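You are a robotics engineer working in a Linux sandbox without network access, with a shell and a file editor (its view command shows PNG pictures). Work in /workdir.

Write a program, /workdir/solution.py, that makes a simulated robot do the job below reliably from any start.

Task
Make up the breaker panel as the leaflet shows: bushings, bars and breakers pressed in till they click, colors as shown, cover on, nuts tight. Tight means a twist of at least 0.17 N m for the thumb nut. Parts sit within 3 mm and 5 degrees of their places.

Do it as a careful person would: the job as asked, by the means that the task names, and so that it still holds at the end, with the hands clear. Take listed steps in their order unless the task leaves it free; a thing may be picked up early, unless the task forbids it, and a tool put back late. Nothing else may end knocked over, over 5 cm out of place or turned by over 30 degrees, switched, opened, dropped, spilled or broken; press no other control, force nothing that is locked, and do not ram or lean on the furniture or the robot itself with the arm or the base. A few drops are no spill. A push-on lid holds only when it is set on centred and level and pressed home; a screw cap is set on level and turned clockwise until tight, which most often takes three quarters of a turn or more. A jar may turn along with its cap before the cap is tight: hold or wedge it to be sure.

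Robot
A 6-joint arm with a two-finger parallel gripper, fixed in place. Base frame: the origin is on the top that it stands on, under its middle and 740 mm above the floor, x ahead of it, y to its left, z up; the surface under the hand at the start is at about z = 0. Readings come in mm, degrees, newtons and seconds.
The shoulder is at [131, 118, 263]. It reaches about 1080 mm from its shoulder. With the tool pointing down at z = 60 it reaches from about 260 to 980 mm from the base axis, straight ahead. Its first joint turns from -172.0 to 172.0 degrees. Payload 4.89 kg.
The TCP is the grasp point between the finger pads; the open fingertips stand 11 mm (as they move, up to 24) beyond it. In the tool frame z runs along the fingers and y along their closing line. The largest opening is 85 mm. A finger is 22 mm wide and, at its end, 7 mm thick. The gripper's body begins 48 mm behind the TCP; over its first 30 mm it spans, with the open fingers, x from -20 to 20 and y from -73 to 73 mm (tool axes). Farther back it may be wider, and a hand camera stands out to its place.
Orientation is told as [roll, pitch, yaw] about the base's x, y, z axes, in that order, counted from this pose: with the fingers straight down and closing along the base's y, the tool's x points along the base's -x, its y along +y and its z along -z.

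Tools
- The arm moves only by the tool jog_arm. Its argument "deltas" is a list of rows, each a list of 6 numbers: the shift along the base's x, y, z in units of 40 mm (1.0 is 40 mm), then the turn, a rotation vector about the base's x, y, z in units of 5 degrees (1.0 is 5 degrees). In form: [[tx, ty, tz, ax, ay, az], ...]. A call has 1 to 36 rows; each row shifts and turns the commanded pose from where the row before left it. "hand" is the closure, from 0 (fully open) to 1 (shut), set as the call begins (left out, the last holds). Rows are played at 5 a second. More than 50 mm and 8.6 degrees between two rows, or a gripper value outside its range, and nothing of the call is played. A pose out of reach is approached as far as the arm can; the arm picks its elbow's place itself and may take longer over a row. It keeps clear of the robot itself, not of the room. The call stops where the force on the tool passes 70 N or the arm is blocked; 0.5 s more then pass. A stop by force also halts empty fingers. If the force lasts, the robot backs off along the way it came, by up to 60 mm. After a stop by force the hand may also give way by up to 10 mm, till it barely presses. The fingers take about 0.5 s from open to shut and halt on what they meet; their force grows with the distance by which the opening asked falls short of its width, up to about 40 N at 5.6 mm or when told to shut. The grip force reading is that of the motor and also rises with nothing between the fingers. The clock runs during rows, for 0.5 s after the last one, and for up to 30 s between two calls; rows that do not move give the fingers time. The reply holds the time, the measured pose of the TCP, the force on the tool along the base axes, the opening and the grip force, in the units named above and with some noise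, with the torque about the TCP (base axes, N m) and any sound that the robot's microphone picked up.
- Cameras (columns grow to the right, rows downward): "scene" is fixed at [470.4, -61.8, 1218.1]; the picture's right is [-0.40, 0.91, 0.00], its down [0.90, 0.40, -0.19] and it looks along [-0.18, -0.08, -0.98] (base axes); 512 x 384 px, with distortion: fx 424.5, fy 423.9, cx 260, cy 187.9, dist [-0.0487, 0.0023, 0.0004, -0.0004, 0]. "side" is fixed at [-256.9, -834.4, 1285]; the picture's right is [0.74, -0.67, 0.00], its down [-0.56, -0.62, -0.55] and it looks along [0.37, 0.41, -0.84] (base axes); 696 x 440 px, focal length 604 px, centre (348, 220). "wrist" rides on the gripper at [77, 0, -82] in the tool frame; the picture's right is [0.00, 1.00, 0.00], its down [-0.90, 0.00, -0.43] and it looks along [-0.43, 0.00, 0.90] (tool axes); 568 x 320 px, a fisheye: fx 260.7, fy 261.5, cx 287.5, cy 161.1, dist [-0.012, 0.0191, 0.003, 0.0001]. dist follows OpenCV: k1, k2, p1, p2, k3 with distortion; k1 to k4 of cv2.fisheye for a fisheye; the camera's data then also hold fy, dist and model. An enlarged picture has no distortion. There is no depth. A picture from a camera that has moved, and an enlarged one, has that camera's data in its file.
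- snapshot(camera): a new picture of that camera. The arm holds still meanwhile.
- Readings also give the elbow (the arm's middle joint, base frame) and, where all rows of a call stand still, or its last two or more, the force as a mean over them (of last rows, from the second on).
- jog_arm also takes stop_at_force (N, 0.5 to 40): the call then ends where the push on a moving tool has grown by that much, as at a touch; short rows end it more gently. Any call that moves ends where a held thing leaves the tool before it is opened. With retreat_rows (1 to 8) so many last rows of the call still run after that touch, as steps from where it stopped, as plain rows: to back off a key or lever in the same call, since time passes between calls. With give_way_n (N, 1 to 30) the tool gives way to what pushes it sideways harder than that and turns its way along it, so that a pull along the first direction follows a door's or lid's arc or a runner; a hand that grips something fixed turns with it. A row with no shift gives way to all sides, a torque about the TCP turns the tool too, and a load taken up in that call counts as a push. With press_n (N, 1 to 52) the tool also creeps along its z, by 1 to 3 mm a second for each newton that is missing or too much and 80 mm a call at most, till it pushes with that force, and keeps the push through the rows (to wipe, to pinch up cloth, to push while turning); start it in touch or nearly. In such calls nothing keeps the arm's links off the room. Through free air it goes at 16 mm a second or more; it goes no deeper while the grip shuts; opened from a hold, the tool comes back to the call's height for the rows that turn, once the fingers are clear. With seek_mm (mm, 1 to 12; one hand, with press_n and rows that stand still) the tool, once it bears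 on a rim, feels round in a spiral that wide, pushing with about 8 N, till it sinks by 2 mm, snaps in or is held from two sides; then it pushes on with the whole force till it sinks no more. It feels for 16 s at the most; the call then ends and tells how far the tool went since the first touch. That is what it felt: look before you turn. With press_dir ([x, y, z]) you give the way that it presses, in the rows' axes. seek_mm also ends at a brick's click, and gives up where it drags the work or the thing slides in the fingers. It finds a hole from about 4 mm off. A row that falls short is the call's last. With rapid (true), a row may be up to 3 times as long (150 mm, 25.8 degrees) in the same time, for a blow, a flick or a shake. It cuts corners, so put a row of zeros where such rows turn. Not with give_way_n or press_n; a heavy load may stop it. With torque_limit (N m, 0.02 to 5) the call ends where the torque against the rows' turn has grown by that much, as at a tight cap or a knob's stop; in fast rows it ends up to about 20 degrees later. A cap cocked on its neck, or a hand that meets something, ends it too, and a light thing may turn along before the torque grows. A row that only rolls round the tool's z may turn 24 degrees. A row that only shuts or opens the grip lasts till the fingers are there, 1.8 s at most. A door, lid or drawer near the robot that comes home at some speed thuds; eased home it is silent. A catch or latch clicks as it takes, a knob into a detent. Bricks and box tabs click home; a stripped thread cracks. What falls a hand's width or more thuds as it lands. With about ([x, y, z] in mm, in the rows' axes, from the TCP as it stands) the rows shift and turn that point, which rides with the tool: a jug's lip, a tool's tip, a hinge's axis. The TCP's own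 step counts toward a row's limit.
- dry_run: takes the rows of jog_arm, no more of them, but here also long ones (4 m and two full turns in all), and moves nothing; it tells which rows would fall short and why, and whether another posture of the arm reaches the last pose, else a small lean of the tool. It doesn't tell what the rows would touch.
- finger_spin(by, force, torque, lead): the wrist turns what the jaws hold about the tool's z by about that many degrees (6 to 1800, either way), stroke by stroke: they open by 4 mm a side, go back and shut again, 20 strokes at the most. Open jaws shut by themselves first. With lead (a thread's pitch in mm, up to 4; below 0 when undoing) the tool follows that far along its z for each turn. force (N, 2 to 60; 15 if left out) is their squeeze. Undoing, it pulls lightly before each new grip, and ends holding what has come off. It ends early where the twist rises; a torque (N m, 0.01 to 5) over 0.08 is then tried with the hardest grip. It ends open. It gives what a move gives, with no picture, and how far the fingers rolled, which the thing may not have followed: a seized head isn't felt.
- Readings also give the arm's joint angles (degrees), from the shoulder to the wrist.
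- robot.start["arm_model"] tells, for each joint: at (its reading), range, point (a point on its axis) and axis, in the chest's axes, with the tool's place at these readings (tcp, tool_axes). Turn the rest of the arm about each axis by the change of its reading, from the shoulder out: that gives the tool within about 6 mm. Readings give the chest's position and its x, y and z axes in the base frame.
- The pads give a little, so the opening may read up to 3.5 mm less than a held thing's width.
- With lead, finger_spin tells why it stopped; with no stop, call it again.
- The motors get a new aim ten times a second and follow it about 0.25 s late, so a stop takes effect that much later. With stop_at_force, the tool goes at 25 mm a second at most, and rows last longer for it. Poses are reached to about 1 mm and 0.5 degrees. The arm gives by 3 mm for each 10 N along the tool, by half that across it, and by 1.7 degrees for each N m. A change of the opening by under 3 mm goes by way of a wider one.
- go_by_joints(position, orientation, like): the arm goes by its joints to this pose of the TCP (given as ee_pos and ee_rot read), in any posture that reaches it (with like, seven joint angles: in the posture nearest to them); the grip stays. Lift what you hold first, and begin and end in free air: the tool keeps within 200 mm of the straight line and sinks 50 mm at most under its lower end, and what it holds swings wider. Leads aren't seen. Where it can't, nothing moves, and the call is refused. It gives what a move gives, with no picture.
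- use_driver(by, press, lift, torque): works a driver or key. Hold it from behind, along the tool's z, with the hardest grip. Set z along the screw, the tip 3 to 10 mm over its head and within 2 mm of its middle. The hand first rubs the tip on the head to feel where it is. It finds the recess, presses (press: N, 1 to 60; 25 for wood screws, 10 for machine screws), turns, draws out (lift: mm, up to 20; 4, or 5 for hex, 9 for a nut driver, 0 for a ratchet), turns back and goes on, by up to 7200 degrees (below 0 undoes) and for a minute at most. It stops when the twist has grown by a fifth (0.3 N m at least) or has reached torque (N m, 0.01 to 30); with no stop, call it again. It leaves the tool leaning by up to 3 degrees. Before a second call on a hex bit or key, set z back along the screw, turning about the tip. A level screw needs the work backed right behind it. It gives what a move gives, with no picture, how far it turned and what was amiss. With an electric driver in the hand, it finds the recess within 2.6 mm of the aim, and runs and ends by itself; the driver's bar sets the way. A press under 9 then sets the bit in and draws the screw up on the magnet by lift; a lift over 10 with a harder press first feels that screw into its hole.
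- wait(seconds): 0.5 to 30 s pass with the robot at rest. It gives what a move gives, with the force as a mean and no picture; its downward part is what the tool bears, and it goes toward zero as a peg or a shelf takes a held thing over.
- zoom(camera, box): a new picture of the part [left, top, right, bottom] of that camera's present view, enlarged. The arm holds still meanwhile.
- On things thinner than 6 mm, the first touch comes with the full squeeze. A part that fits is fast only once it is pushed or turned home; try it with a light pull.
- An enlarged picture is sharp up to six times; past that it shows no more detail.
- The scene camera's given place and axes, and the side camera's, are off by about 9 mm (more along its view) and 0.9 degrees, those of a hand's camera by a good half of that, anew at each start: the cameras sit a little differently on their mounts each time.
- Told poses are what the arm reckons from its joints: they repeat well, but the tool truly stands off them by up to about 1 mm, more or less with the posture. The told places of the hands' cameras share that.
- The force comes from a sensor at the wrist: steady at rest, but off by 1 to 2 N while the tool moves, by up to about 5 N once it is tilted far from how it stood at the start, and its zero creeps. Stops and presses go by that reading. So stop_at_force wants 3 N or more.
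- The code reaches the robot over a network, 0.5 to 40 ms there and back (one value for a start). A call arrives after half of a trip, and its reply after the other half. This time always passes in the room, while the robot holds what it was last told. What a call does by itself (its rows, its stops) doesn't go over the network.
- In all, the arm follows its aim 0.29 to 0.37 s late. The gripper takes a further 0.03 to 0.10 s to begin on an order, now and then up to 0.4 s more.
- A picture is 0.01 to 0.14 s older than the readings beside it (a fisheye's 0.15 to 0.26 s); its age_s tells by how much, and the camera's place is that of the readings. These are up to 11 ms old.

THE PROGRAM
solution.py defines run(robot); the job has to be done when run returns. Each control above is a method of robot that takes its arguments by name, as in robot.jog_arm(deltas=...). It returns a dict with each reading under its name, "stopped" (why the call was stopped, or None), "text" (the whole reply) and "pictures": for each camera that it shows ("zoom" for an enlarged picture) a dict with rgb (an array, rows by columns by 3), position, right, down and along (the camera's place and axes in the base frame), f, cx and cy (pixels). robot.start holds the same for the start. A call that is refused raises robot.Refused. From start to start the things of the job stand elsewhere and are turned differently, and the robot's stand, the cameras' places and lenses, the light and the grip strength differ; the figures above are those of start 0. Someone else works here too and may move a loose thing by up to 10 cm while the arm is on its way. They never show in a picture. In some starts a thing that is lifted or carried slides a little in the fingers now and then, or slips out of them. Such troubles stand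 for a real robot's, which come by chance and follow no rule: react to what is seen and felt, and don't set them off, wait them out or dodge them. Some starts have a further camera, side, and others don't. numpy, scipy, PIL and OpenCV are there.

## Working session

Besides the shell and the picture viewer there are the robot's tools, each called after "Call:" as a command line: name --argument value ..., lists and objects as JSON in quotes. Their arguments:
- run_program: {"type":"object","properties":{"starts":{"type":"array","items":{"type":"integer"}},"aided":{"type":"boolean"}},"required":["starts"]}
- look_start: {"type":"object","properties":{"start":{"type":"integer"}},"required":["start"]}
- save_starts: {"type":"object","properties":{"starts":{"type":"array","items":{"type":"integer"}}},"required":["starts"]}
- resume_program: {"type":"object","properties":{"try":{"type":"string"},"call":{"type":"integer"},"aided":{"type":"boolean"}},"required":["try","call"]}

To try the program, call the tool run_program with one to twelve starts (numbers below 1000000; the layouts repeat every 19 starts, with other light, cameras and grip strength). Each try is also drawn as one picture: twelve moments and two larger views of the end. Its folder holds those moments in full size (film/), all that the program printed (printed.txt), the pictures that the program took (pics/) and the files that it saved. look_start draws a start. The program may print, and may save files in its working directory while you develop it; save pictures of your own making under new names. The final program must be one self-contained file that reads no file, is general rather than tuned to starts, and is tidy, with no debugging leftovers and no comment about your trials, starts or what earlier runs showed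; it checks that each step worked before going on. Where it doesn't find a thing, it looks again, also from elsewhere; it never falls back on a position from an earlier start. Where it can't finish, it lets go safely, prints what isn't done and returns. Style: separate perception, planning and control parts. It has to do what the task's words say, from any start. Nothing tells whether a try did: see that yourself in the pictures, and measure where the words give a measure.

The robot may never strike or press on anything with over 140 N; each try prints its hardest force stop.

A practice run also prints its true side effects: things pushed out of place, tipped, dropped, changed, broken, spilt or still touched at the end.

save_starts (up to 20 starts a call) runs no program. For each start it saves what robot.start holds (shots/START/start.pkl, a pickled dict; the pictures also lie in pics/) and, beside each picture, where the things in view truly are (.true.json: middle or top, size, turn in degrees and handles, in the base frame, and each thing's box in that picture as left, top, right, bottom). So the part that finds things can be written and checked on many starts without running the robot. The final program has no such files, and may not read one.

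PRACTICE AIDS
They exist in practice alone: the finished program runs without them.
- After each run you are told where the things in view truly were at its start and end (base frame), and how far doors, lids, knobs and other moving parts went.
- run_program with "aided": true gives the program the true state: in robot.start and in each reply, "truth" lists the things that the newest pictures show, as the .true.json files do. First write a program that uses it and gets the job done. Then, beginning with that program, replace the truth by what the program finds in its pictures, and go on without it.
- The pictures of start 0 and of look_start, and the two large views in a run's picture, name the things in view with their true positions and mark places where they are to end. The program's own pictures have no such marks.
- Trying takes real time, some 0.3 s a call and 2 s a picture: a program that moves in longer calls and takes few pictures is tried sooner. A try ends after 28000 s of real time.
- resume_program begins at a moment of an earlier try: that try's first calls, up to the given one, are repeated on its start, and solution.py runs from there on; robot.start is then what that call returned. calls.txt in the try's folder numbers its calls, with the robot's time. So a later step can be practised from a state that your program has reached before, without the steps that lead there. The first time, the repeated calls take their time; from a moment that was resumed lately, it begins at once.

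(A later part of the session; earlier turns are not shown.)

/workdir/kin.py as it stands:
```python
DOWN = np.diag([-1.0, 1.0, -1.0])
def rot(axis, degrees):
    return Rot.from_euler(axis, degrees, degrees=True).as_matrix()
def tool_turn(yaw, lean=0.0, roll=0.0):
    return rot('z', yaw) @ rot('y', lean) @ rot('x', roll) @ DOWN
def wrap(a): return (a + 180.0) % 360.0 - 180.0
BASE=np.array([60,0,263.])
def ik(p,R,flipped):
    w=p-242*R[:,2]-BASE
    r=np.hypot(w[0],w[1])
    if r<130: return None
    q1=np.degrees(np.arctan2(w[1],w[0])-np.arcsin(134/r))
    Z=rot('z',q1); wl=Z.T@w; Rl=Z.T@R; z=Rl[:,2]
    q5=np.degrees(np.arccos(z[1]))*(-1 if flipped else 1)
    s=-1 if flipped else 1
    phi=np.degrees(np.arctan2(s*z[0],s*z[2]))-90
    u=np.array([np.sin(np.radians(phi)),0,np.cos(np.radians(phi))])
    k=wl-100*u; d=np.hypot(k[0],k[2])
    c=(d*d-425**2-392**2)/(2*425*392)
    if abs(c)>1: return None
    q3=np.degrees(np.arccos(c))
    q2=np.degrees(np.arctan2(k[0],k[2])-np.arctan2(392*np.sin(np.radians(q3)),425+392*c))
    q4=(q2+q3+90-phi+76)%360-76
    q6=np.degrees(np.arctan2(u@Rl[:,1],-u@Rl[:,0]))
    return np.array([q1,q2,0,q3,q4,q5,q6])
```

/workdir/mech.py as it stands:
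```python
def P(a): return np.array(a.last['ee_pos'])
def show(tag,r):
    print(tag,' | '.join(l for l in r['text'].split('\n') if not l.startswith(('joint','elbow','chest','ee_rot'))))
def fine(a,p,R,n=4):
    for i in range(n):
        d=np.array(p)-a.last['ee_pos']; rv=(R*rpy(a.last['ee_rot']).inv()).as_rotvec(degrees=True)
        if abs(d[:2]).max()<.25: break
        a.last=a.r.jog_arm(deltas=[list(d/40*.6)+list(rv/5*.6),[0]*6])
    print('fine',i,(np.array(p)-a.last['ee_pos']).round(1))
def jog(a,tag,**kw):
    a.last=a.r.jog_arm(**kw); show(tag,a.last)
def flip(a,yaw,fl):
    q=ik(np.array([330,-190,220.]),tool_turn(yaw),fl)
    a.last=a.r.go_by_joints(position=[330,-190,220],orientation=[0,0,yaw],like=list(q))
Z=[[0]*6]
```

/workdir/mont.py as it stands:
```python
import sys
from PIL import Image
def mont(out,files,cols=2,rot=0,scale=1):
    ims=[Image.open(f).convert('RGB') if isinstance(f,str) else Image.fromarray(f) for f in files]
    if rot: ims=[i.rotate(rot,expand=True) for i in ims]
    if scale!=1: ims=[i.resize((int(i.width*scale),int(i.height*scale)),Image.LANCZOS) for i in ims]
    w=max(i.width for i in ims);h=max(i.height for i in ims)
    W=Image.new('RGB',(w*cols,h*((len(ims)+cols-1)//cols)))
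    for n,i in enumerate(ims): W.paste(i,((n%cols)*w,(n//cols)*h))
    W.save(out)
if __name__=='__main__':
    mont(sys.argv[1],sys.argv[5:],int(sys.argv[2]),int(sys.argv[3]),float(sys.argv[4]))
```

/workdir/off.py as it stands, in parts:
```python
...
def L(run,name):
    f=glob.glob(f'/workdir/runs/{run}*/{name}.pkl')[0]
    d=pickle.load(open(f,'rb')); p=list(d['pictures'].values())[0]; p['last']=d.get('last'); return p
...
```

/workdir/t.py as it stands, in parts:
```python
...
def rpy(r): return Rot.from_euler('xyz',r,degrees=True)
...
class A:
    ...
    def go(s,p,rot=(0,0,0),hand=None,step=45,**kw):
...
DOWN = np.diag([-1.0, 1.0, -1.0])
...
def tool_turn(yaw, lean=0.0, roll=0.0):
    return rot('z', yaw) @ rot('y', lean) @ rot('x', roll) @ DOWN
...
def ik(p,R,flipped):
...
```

```bash
cd /workdir; cut -c1-700 runs/009_start13/printed.txt | head -3; python -c "
from off import *
mont('v/a.png',[L('009_start11',f'sv{i}')['rgb'] for i in range(6)]+[L('009_start11',f'cal{i}')['rgb'] for i in range(6)],4,scale=.7)
"
```

```text
go [ 173.5 -151.1  297.9] -> time: 24.4 | ee_pos: [184.4, -157.4, 291.2] | ee_rot: [0.9, -2.2, -23.6] | force: [-0.1, -0.1, 0.3] | ft_torque: [-0.01, 0.01, -0.02] | grip_width: 85.2 | gripper_force: 0.1 | joint angles: [-97.6, -5
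go [  63. -376.  330.] -> time: 78.9 | ee_pos: [91.3, -380.9, 330.6] | ee_rot: [0.1, 0.0, -90.0] | force: [-0.4, 0.1, 0.4] | ft_torque: [-0.02, -0.04, -0.01] | grip_width: 85.2 | gripper_force: 0.0 | joint angles: [-105.9, -16
go [  63. -376.  147.] -> time: 79.8 | ee_pos: [90.1, -380.5, 325.2] | ee_rot: [0.0, 0.0, -90.0] | force: [-0.5, 0.1, 0.3] | ft_torque: [-0.02, -0.04, -0.02] | grip_width: 85.2 | gripper_force: 0.1 | joint angles: [-106.0, -16
```

View /workdir/runs/009_start13/film.png

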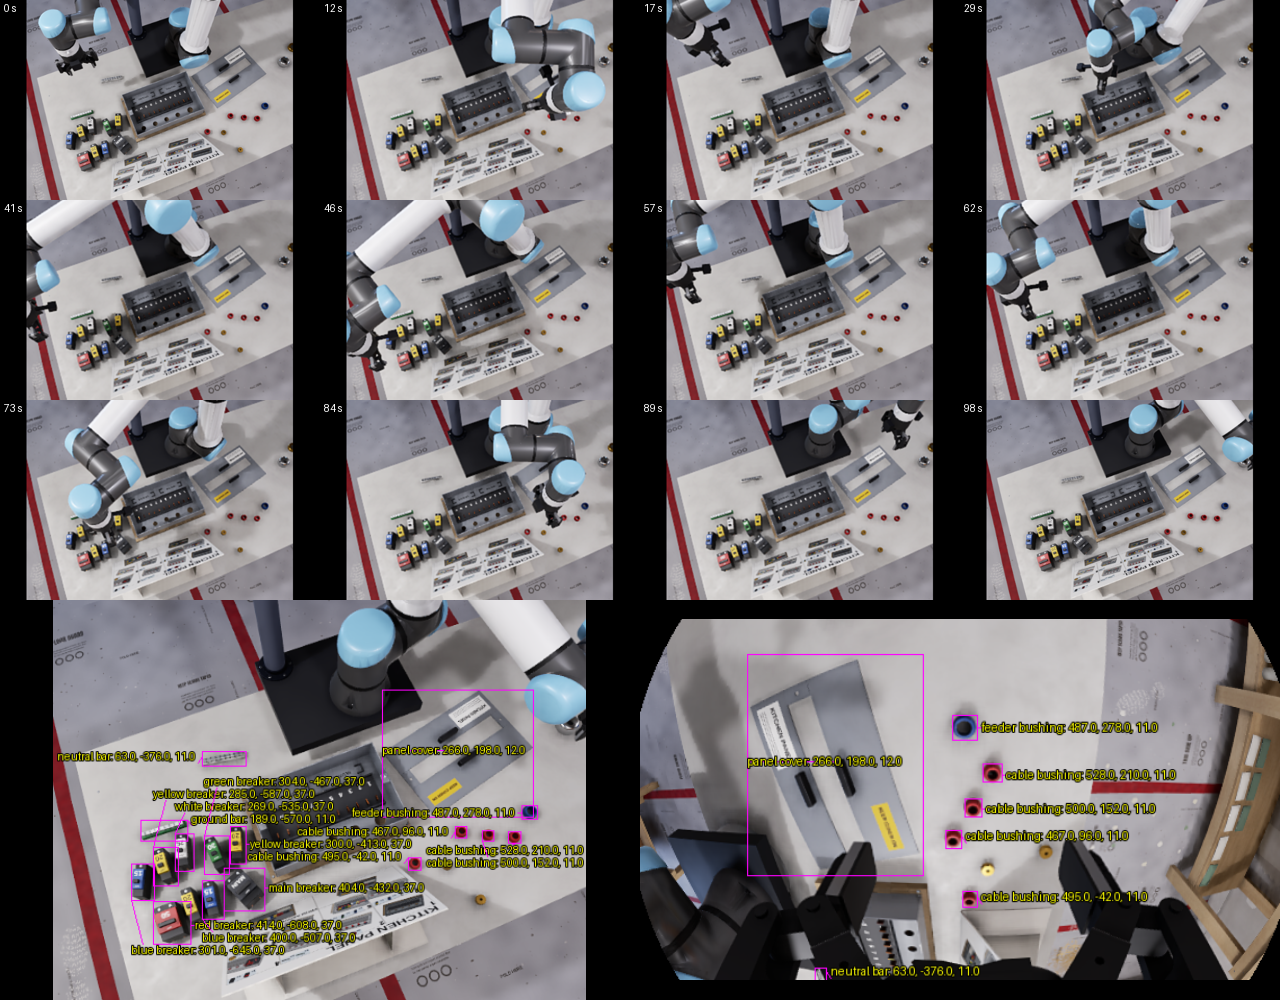

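View /workdir/v/a.png

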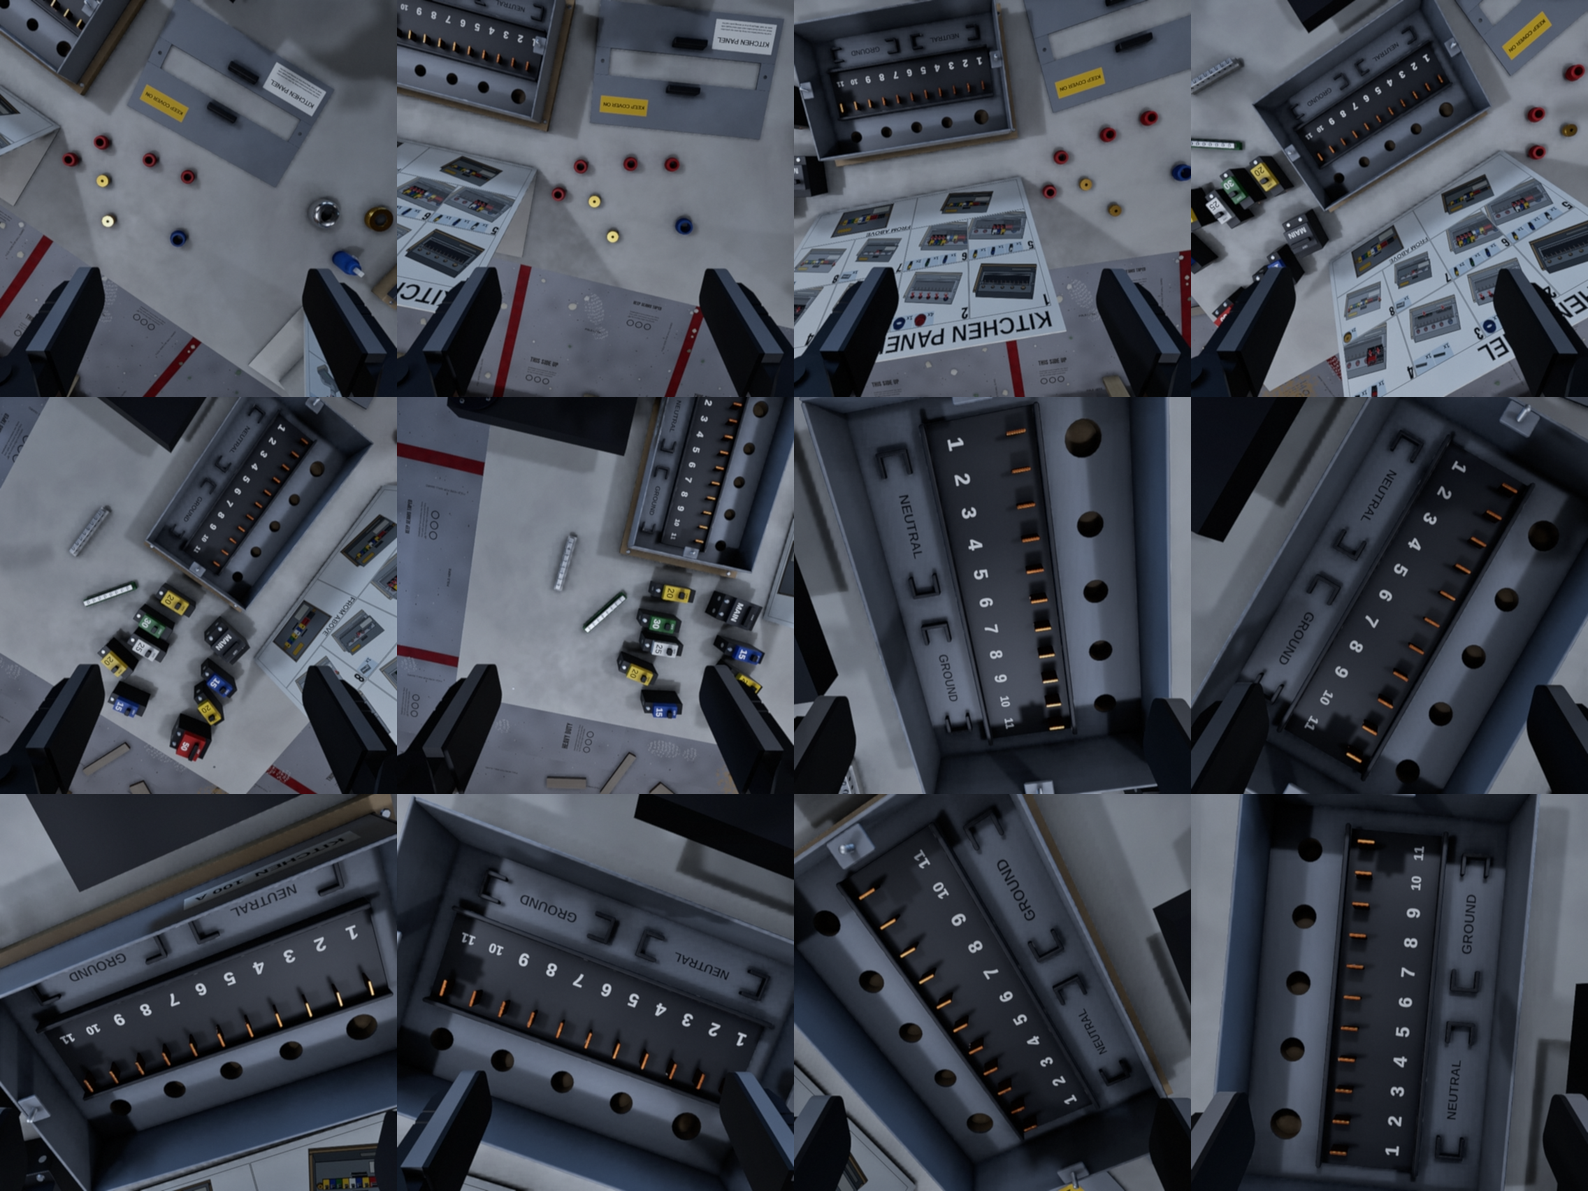

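```bash
cd /workdir; grep -o "joint angles.*" runs/009_start13/printed.txt; grep -n "63\.\|out of\|short" runs/009_start13/calls.txt | head -5 | cut -c1-400; python -c "
from off import *
import json
from PIL import Image
ims=[]
for c,b in (('scene',(230,0,420,190)),('side',(0,0,330,330))):
    im=Image.open(f'shots/4/pics/000_{c}.png').convert('RGB').crop(b).resize((760,760),Image.LANCZOS); ims.append(np.array(im))
mont('v/a.png',ims,2)
for c in ('scene','side'): print(open(f'shots/4/pics/000_{c}.json').read().replace(' ','').replace('\n',''))
"
```

```text
joint angles: [-97.6, -5
joint angles: [-105.9, -16
joint angles: [-106.0, -16
joint angles: [-106.0, -16.5, 
{"position":[546.7,-164.4,1221.8],"right":[-0.0466,0.9989,0.0],"down":[0.9722,0.0453,-0.2299],"along":[-0.2297,-0.0107,-0.9732],"f":421.9,"cx":260.0,"cy":187.9,"fy":421.3,"dist":[-0.0487,0.0023,0.0004,-0.0004,0],"model":"radial","age_s":0.068}
{"position":[-273.2,-930.8,577.1],"right":[0.6838,-0.7296,0.0],"down":[-0.349,-0.3271,-0.8782],"along":[0.6407,0.6005,-0.4784],"f":557.8,"cx":348.0,"cy":220.0,"age_s":0.118}
```

View /workdir/v/a.png

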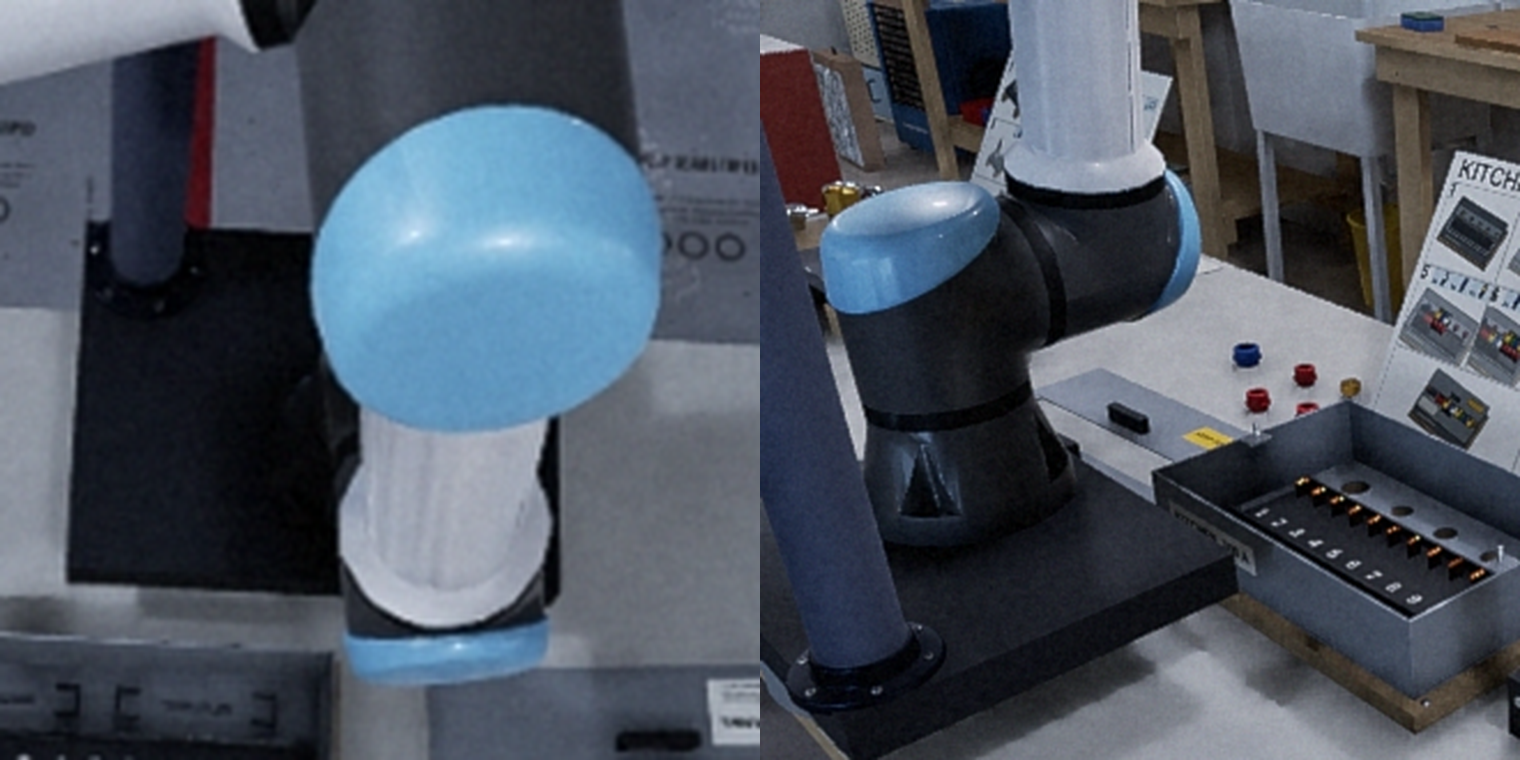

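```bash
cd /workdir; cat > probe.py <<'EOF'
import re
def run(robot):
    a=A(robot)
    def probe(fl,yaw,p,d,lean=0,roll=0):
        R=Rot.from_matrix(tool_turn(yaw,lean,roll)@DOWN); rv=(R*rpy(a.last['ee_rot']).inv()).as_rotvec(degrees=True)
        rows=[list((np.array(p)-P(a))/40)+list(rv/5)]+[list(np.array(d)/40)+[0,0,0]]*35
        r=robot.dry_run(deltas=rows); t=r['would fall short'] if 'would fall short' in r else r['text']
        m=re.search(r'(\d+)',str(t)); k=int(m.group(1)) if m else 99
        e=np.array(p)+np.array(d)*(k-1); q=ik(e,tool_turn(yaw,lean,roll),fl)
        print(fl,yaw,lean,roll,e,None if q is None else q.round().astype(int).tolist(),str(t)[:60 if a.n else 300]); a.n+=1
    a.go([330,-190,260]); 
    for fl,yaw in ((False,-90),(True,90)):
        if fl: flip(a,yaw,True)
        a.go([300,-380,220],(0,0,yaw))
        for y in (-300,-376,-440,-520,-630):
            for z in (35,150,250):
                probe(fl,yaw,[210 if y>-330 else 160,y,z],[-5,0,0])
        probe(fl,yaw,[160,-376,35],[-5,0,0],roll=6 if fl else -6)
        probe(fl,yaw,[160,-376,35],[-5,0,0],lean=20 if fl else -20)
        for z in (35,150,260,350,430):
            probe(fl,yaw,[330,-200,z],[-5,3.7,0])
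        a.go([330,-190,220],(0,0,yaw))
EOF
cat lib0.py kin.py probe.py > solution.py; head -17 mech.py >> solution.py; tail -4 solution.py; cat lib0.py kin.py > t.py; cat >> t.py <<'EOF'
import json
for i in range(19):
    T={}
    for c in ('scene','side'):
        for t in json.load(open(f'shots/{i}/pics/000_{c}.true.json'))['things']: T[t['name']]=t
    print(i,[(T[n]['centre'][:2],T[n]['yaw']+90,round(ik(np.array(T[n]['centre']),DOWN,False)[0])) for n in ('neutral bar','ground bar') if n in T])
EOF
python t.py
```

```text
def flip(a,yaw,fl):
    q=ik(np.array([330,-190,220.]),tool_turn(yaw),fl)
    a.last=a.r.go_by_joints(position=[330,-190,220],orientation=[0,0,yaw],like=list(q))
Z=[[0]*6]
0 [([111.0, -336.0], 27.0, -105), ([116.0, -581.0], -36.0, -98)]
1 [([123.0, -360.0], -4.0, -102), ([179.0, -611.0], 8.0, -91)]
2 [([121.0, -357.0], -1.0, -102), ([185.0, -627.0], -5.0, -91)]
3 [([151.0, -409.0], 25.0, -96), ([159.0, -566.0], 39.0, -94)]
4 [([67.0, -376.0], -4.0, -110), ([147.0, -548.0], 29.0, -95)]
5 [([105.0, -398.0], 26.0, -103), ([179.0, -568.0], -31.0, -92)]
6 [([110.0, -387.0], -14.0, -103), ([123.0, -555.0], -36.0, -97)]
7 [([117.0, -351.0], 32.0, -103), ([106.0, -592.0], 12.0, -99)]
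8 [([120.0, -426.0], 13.0, -100), ([200.0, -586.0], -2.0, -89)]
9 [([93.0, -378.0], -7.0, -106), ([106.0, -520.0], -11.0, -100)]
10 [([128.0, -396.0], 0.0, -100), ([100.0, -594.0], 30.0, -99)]
11 [([85.0, -411.0], -5.0, -106), ([182.0, -491.0], -35.0, -91)]
12 [([154.0, -394.0], 23.0, -96), ([160.0, -628.0], -32.0, -93)]
13 [([63.0, -376.0], -10.0, -110), ([189.0, -570.0], -4.0, -91)]
14 [([141.0, -455.0], -3.0, -97), ([182.0, -581.0], -29.0, -91)]
15 [([88.0, -386.0], -3.0, -106), ([137.0, -582.0], -2.0, -96)]
16 [([176.0, -466.0], -3.0, -92), ([83.0, -496.0], -36.0, -103)]
17 [([136.0, -387.0], 35.0, -99), ([164.0, -538.0], -4.0, -93)]
18 [([100.0, -331.0], 7.0, -107), ([78.0, -570.0], -33.0, -102)]
```

Call:
run_program --starts '[4]'

```text
start 4: the program ran to its end; ended at 18 s after 50 calls; force stops 0; side effects: none; picture: runs/010_start4/film.png
truly, at the start (base frame, mm): panel cover middle [277.0, 226.0, 12.0], turned -87.0 degrees; feeder bushing middle [501.0, 291.0, 11.0], turned -52.0 degrees; cable bushing middle [511.0, 193.0, 11.0], turned -102.0 degrees; cable bushing middle [433.0, 173.0, 11.0], turned -102.0 degrees; cable bushing middle [448.0, 105.0, 11.0], turned -65.0 degrees; cable bushing middle [425.0, 18.0, 11.0], turned -123.0 degrees; neutral bar middle [67.0, -376.0, 11.0], turned -94.0 degrees; ground bar middle [147.0, -548.0, 11.0], turned -61.0 degrees; main breaker middle [383.0, -416.0, 37.0], turned -91.0 degrees; red breaker middle [473.0, -652.0, 37.0], turned -119.0 degrees; yellow breaker middle [269.0, -425.0, 37.0], turned -91.0 degrees; blue breaker middle [337.0, -685.0, 37.0], turned -117.0 degrees; white breaker middle [304.0, -532.0, 37.0], turned -89.0 degrees; yellow breaker middle [300.0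, -599.0, 37.0], turned -115.0 degrees; green breaker middle [269.0, -487.0, 37.0], turned -95.0 degrees; blue breaker middle [508.0, -419.0, 37.0], turned -94.0 degrees
truly, at the end (base frame, mm): panel cover middle [277.0, 226.0, 12.0], turned -87.0 degrees; feeder bushing middle [501.0, 291.0, 11.0], turned -52.0 degrees; cable bushing middle [511.0, 193.0, 11.0], turned -102.0 degrees; cable bushing middle [433.0, 173.0, 11.0], turned -102.0 degrees; cable bushing middle [448.0, 105.0, 11.0], turned -65.0 degrees; cable bushing middle [425.0, 18.0, 11.0], turned -123.0 degrees; neutral bar middle [67.0, -376.0, 11.0], turned -94.0 degrees; ground bar middle [147.0, -548.0, 11.0], turned -61.0 degrees; main breaker middle [383.0, -416.0, 37.0], turned -91.0 degrees; red breaker middle [473.0, -652.0, 37.0], turned -119.0 degrees; yellow breaker middle [269.0, -425.0, 37.0], turned -91.0 degrees; blue breaker middle [337.0, -685.0, 37.0], turned -117.0 degrees; white breaker middle [304.0, -532.0, 37.0], turned -89.0 degrees; yellow breaker middle [300.0, -599.0, 37.0], turned -115.0 degrees; green breaker middle [269.0, -487.0, 37.0], turned -95.0 degrees; blue breaker middle [508.0, -419.0, 37.0], turned -94.0 degrees
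29, 0, 126, -24, -90, -21] row 25, 26, 27, 28, 29, 30, 31, 32, 33, 34, 35, 36 (row 25: 
True 90 0 0 [  65 -300  150] [-116, 13, 0, 123, -43, -90, -26] row 30, 31, 32, 33, 34, 35, 36 (row 30: the arm would meet t
True 90 0 0 [  65 -300  250] [-116, 4, 0, 116, -60, -90, -26] row 30, 31, 32, 33, 34, 35, 36 (row 30: the arm would meet t
True 90 0 0 [  35 -376   35] [-115, 35, 0, 113, -32, -90, -25] row 26, 27, 28, 29, 30, 31, 32, 33, 34, 35, 36 (row 26: the 
True 90 0 0 [  70 -376  150] [-109, 22, 0, 110, -48, -90, -19] row 19, 20, 21, 22, 23, 24, 25, 26, 27, 28, 29, 30, 31, 32, 
True 90 0 0 [  45 -376  250] [-113, 14, 0, 104, -62, -90, -23] row 24, 25, 26, 27, 28, 29, 30, 31, 32, 33, 34, 35, 36 (row 
True 90 0 0 [-330 -440   35] [-145, 56, 0, 69, -55, -90, -55] every row is in reach
True 90 0 0 [  25 -440  150] [-112, 30, 0, 98, -52, -90, -22] row 28, 29, 30, 31, 32, 33, 34, 35, 36 (row 28: the arm woul
True 90 0 0 [  45 -440  250] [-110, 23, 0, 92, -65, -90, -20] row 24, 25, 26, 27, 28, 29, 30, 31, 32, 33, 34, 35, 36 (row 
True 90 0 0 [-330 -520   35] [-139, 64, 0, 51, -64, -90, -49] every row is in reach
True 90 0 0 [-330 -520  150] [-139, 57, 0, 48, -75, -90, -49] every row is in reach
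True 90 0 0 [ 160 -520  250] [-94, 34, 0, 74, -72, -90, -4] row 1, 2, 3, 4, 5, 6, 7, 8, 9, 10, 11, 12, 13, 14, 15, 16, 1
True 90 0 0 [-330 -630   35] None every row is in reach
True 90 0 0 [ 160 -630  150] [-93, 55, 0, 52, -73, -90, -3] row 1, 2, 3, 4, 5, 6, 7, 8, 9, 10, 11, 12, 13, 14, 15, 16, 1
True 90 0 0 [ 160 -630  250] [-93, 52, 0, 43, 275, -90, -3] row 1, 2, 3, 4, 5, 6, 7, 8, 9, 10, 11, 12, 13, 14, 15, 16, 1
True 90 0 6 [  10 -376   35] [-115, 35, 0, 113, -30, -95, -25] row 31, 32, 33, 34, 35, 36 (row 31: the arm would meet the r
True 90 20 0 [  95 -376   35] [-110, 26, 0, 128, -7, -83, -19] row 14, 15, 16, 17, 18, 19, 20, 21, 22, 23, 24, 25, 26, 27, 
True 90 0 0 [ 220.  -118.6   35. ] [-79, 22, 0, 145, -13, -90, 11] row 23, 24, 25, 26, 27, 28, 29, 30, 31, 32, 33, 34, 35, 36 (
True 90 0 0 [ 210.  -111.2  150. ] [-82, -4, 0, 143, -41, -90, 8] row 25, 26, 27, 28, 29, 30, 31, 32, 33, 34, 35, 36 (row 25: 
True 90 0 0 [190.  -96.4 260. ] [-92, -24, 0, 136, -68, -90, -2] row 29, 30, 31, 32, 33, 34, 35, 36 (row 29: joint 4 at its e
True 90 0 0 [ 330. -200.  350.] [-60, 4, 0, 100, -76, -90, 30] row 1, 2, 3, 4, 5, 6, 7, 8, 9, 10, 11, 12, 13, 14, 15, 16, 1
True 90 0 0 [ 330. -200.  430.] [-60, 2, 0, 90, 272, -90, 30] row 1, 2, 3, 4, 5, 6, 7, 8, 9, 10, 11, 12, 13, 14, 15, 16, 1
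```

```bash
cd /workdir; cat runs/010*/printed.txt | cut -c1-330
```

```text
False -90 0 0 [  90 -300   35] [-111, 18, 0, 156, 174, 90, -21] row 25, 26, 27, 28, 29, 30, 31, 32, 33, 34, 35, 36 (row 25: the arm would meet the robot's body; short by 8.0 mm and 0.0 degrees; no clear posture reaches the last pose from here; it does with the tool turned by [21.0, 21.0, 0.0] degrees about the base axes)
False -90 0 0 [  80 -300  150] [-113, -14, 0, 150, 136, 90, -23] row 27, 28, 29, 30, 31, 32, 33, 34, 35, 36 (row 27: the arm 
False -90 0 0 [  80 -300  250] [-113, -27, 0, 139, 112, 90, -23] row 27, 28, 29, 30, 31, 32, 33, 34, 35, 36 (row 27: the arm 
False -90 0 0 [  75 -376   35] [-109, 22, 0, 144, 166, 90, -19] row 18, 19, 20, 21, 22, 23, 24, 25, 26, 27, 28, 29, 30, 31, 
False -90 0 0 [  85 -376  150] [-107, -1, 0, 140, 139, 90, -17] row 16, 17, 18, 19, 20, 21, 22, 23, 24, 25, 26, 27, 28, 29, 
False -90 0 0 [  85 -376  250] [-107, -13, 0, 131, 118, 90, -17] row 16, 17, 18, 19, 20, 21, 22, 23, 24, 25, 26, 27, 28, 29, 
False -90 0 0 [  50 -440   35] [-109, 26, 0, 134, 160, 90, -19] row 23, 24, 25, 26, 27, 28, 29, 30, 31, 32, 33, 34, 35, 36 (
False -90 0 0 [  10 -440  150] [-114, 8, 0, 130, 138, 90, -24] row 31, 32, 33, 34, 35, 36 (row 31: the arm would meet the r
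False -90 0 0 [  30 -440  250] [-112, -3, 0, 123, 120, 90, -22] row 27, 28, 29, 30, 31, 32, 33, 34, 35, 36 (row 27: the arm 
False -90 0 0 [  -5 -520   35] [-112, 32, 0, 120, 152, 90, -22] row 34, 35, 36 (row 34: the arm would meet the robot's body;
False -90 0 0 [   5 -520  150] [-111, 17, 0, 117, 135, 90, -21] row 32, 33, 34, 35, 36 (row 32: the arm would meet the robot
False -90 0 0 [-330 -520  250] [-139, 25, 0, 89, 114, 90, -49] every row is in reach
False -90 0 0 [-330 -630   35] [-132, 51, 0, 79, 130, 90, -42] every row is in reach
False -90 0 0 [-330 -630  150] [-132, 42, 0, 77, 118, 90, -42] every row is in reach
False -90 0 0 [-330 -630  250] [-132, 37, 0, 70, 107, 90, -42] every row is in reach
False -90 0 -6 [  50 -376   35] [-109, 23, 0, 144, 169, 96, -19] row 23, 24, 25, 26, 27, 28, 29, 30, 31, 32, 33, 34, 35, 36 (
False -90 -20 0 [ 105 -376   35] [-108, 34, 0, 156, 209, 84, -17] row 12, 13, 14, 15, 16, 17, 18, 19, 20, 21, 22, 23, 24, 25, 
False -90 0 0 [ 280. -163.   35.] [-66, 17, 0, 161, 178, 90, 24] row 11, 12, 13, 14, 15, 16, 17, 18, 19, 20, 21, 22, 23, 24, 
False -90 0 0 [ 240.  -133.4  150. ] [-73, -36, 0, 159, 124, 90, 17] row 19, 20, 21, 22, 23, 24, 25, 26, 27, 28, 29, 30, 31, 32, 
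False -90 0 0 [ 195.  -100.1  260. ] [-89, -65, 0, 146, 81, 90, 1] row 28, 29, 30, 31, 32, 33, 34, 35, 36 (row 28: the arm woul
solution.py:50: RuntimeWarning: invalid value encountered in arcsin
  q1=np.degrees(np.arctan2(w[1],w[0])-np.arcsin(134/r))
solution.py:73: RuntimeWarning: invalid value encountered in cast
  print(fl,yaw,lean,roll,e,None if q is None else q.round().astype(int).tolist(),str(t)[:60 if a.n else 300]); a.n+=1
False -90 0 0 [165.  -77.9 350. ] [-9223372036854775808, -9223372036854775808, 0, -9223372036854775808, -9223372036854775808, -9223372036854775808, -9223372036854775808] row 34, 35, 36 (row 34: the arm would meet the robot's body;
False -90 0 0 [160.  -74.2 430. ] None row 35, 36 (row 35: the arm can't take that pose from this p
True 90 0 0 [  90 -300   35] [-111, 29, 0, 126, -24, -90, -21] row 25, 26, 27, 28, 29, 30, 31, 32, 33, 34, 35, 36 (row 25: 
True 90 0 0 [  65 -300  150] [-116, 13, 0, 123, -43, -90, -26] row 30, 31, 32, 33, 34, 35, 36 (row 30: the arm would meet t
True 90 0 0 [  65 -300  250] [-116, 4, 0, 116, -60, -90, -26] row 30, 31, 32, 33, 34, 35, 36 (row 30: the arm would meet t
True 90 0 0 [  35 -376   35] [-115, 35, 0, 113, -32, -90, -25] row 26, 27, 28, 29, 30, 31, 32, 33, 34, 35, 36 (row 26: the 
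True 90 0 0 [  70 -376  150] [-109, 22, 0, 110, -48, -90, -19] row 19, 20, 21, 22, 23, 24, 25, 26, 27, 28, 29, 30, 31, 32, 
True 90 0 0 [  45 -376  250] [-113, 14, 0, 104, -62, -90, -23] row 24, 25, 26, 27, 28, 29, 30, 31, 32, 33, 34, 35, 36 (row 
True 90 0 0 [-330 -440   35] [-145, 56, 0, 69, -55, -90, -55] every row is in reach
True 90 0 0 [  25 -440  150] [-112, 30, 0, 98, -52, -90, -22] row 28, 29, 30, 31, 32, 33, 34, 35, 36 (row 28: the arm woul
True 90 0 0 [  45 -440  250] [-110, 23, 0, 92, -65, -90, -20] row 24, 25, 26, 27, 28, 29, 30, 31, 32, 33, 34, 35, 36 (row 
True 90 0 0 [-330 -520   35] [-139, 64, 0, 51, -64, -90, -49] every row is in reach
True 90 0 0 [-330 -520  150] [-139, 57, 0, 48, -75, -90, -49] every row is in reach
True 90 0 0 [ 160 -520  250] [-94, 34, 0, 74, -72, -90, -4] row 1, 2, 3, 4, 5, 6, 7, 8, 9, 10, 11, 12, 13, 14, 15, 16, 1
True 90 0 0 [-330 -630   35] None every row is in reach
True 90 0 0 [ 160 -630  150] [-93, 55, 0, 52, -73, -90, -3] row 1, 2, 3, 4, 5, 6, 7, 8, 9, 10, 11, 12, 13, 14, 15, 16, 1
True 90 0 0 [ 160 -630  250] [-93, 52, 0, 43, 275, -90, -3] row 1, 2, 3, 4, 5, 6, 7, 8, 9, 10, 11, 12, 13, 14, 15, 16, 1
True 90 0 6 [  10 -376   35] [-115, 35, 0, 113, -30, -95, -25] row 31, 32, 33, 34, 35, 36 (row 31: the arm would meet the r
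True 90 20 0 [  95 -376   35] [-110, 26, 0, 128, -7, -83, -19] row 14, 15, 16, 17, 18, 19, 20, 21, 22, 23, 24, 25, 26, 27, 
True 90 0 0 [ 220.  -118.6   35. ] [-79, 22, 0, 145, -13, -90, 11] row 23, 24, 25, 26, 27, 28, 29, 30, 31, 32, 33, 34, 35, 36 (
True 90 0 0 [ 210.  -111.2  150. ] [-82, -4, 0, 143, -41, -90, 8] row 25, 26, 27, 28, 29, 30, 31, 32, 33, 34, 35, 36 (row 25: 
True 90 0 0 [190.  -96.4 260. ] [-92, -24, 0, 136, -68, -90, -2] row 29, 30, 31, 32, 33, 34, 35, 36 (row 29: joint 4 at its e
True 90 0 0 [ 330. -200.  350.] [-60, 4, 0, 100, -76, -90, 30] row 1, 2, 3, 4, 5, 6, 7, 8, 9, 10, 11, 12, 13, 14, 15, 16, 1
True 90 0 0 [ 330. -200.  430.] [-60, 2, 0, 90, 272, -90, 30] row 1, 2, 3, 4, 5, 6, 7, 8, 9, 10, 11, 12, 13, 14, 15, 16, 1
```

```bash
cd /workdir; cat > t.py <<'EOF'
from off import *
import pickle
for s in (2,7,11,13):
    run=f'009_start{s}'
    px=np.vstack([L(run,f'sv{i}')['rgb'][::4,::4].reshape(-1,3) for i in range(6)]).astype(float)
    l=px.mean(1); a,b=np.percentile(l,[65,90]); w=np.median(px[(l>=a)&(l<=b)],0); print(s,'white',w,[int(np.percentile(L(run,n)['rgb'].mean(2),80)) for n in ('sv0','sv5','hv_neutral_bar','hv_feeder_bushing','hv_ground_bar')])
    T={}
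    for t in sorted(pickle.load(open(f'runs/{run}/truth.pkl','rb')),key=lambda t:t['centre'][1]): T.setdefault(t['name'].replace(' ','_'),t)
if 1:
    mont('v/a.png',[L(f'009_start{s}','hv_'+n)['rgb'] for s in (7,11) for n in 'cable_bushing neutral_bar ground_bar main_breaker white_breaker green_breaker panel_cover'.split()+[]]+[L('009_start7','leaf0')['rgb']],5,scale=.58)
EOF
python t.py
```

```text
2 white [150. 129. 120.] [130, 132, 124, 130, 130]
7 white [140. 146. 133.] [135, 148, 141, 145, 159]
11 white [120. 127. 137.] [121, 134, 123, 129, 125]
13 white [167. 171. 176.] [160, 177, 186, 184, 184]
```

View /workdir/v/a.png

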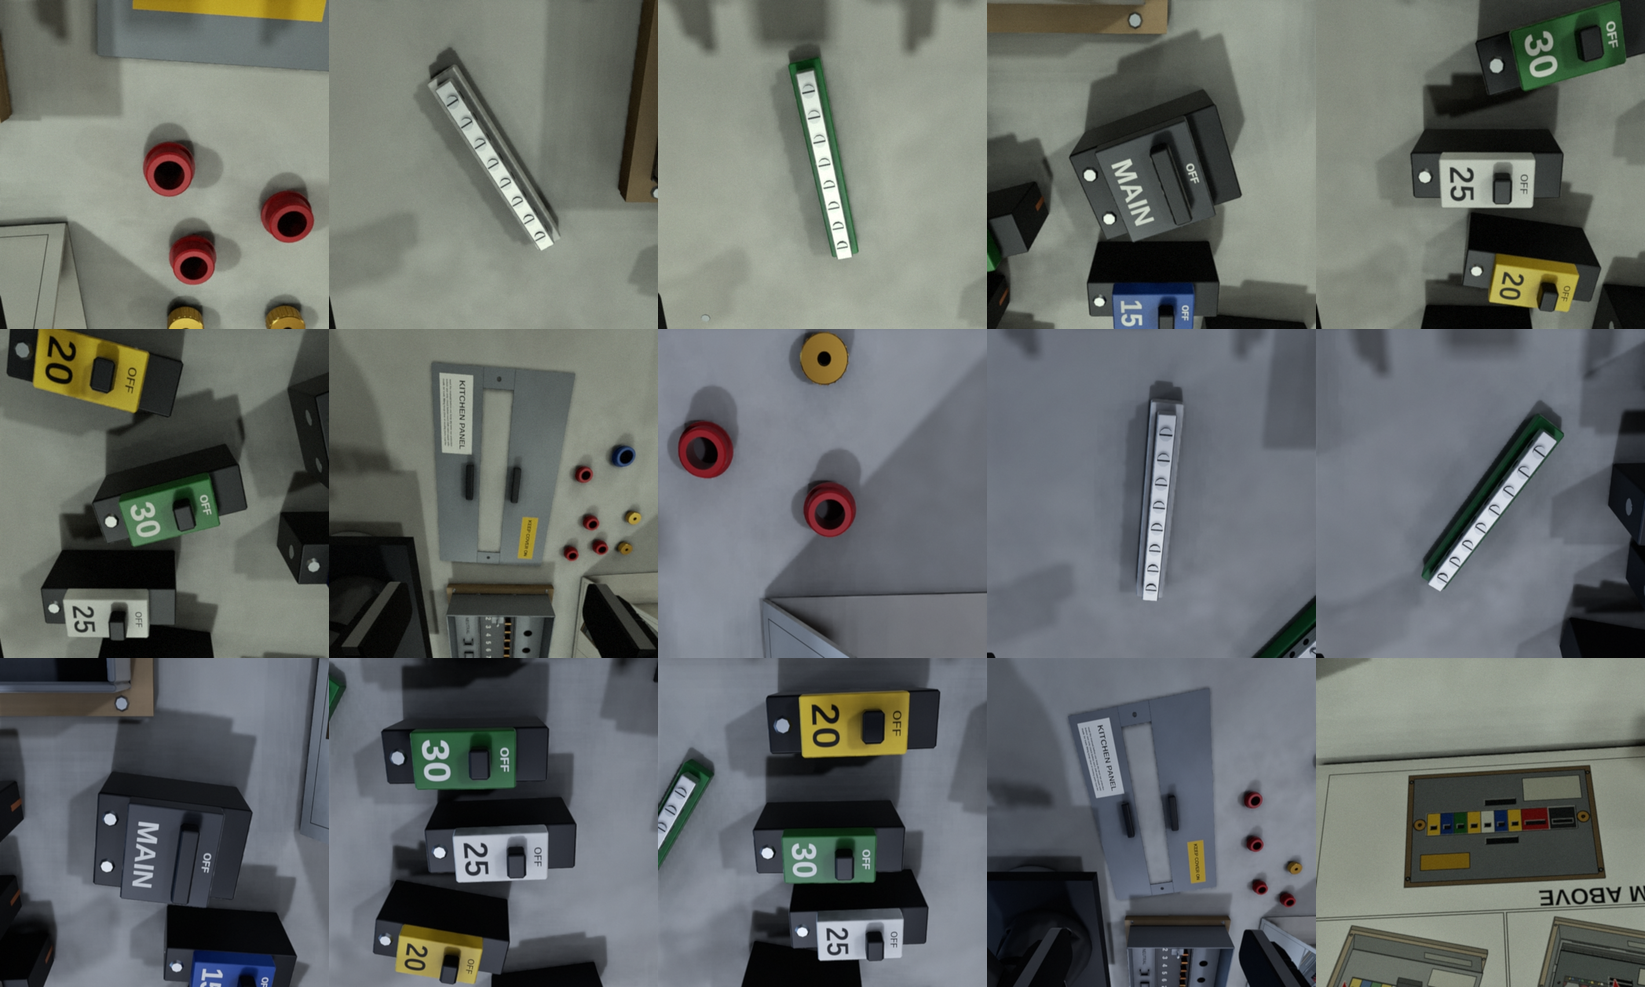

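```bash
cd /workdir; python lf.py 2>&1 | tail -3
```

```text
379 [4.96497819e+02 2.88939268e-02 5.79873721e-01] -1.6550395846005093 30.097945387121978
plate corner [159.18068134 126.01898914 101.        ] [150.47245466 129.7971877   70.        ]
stud top [ 293.73682242 -344.1          99.51726651]
```

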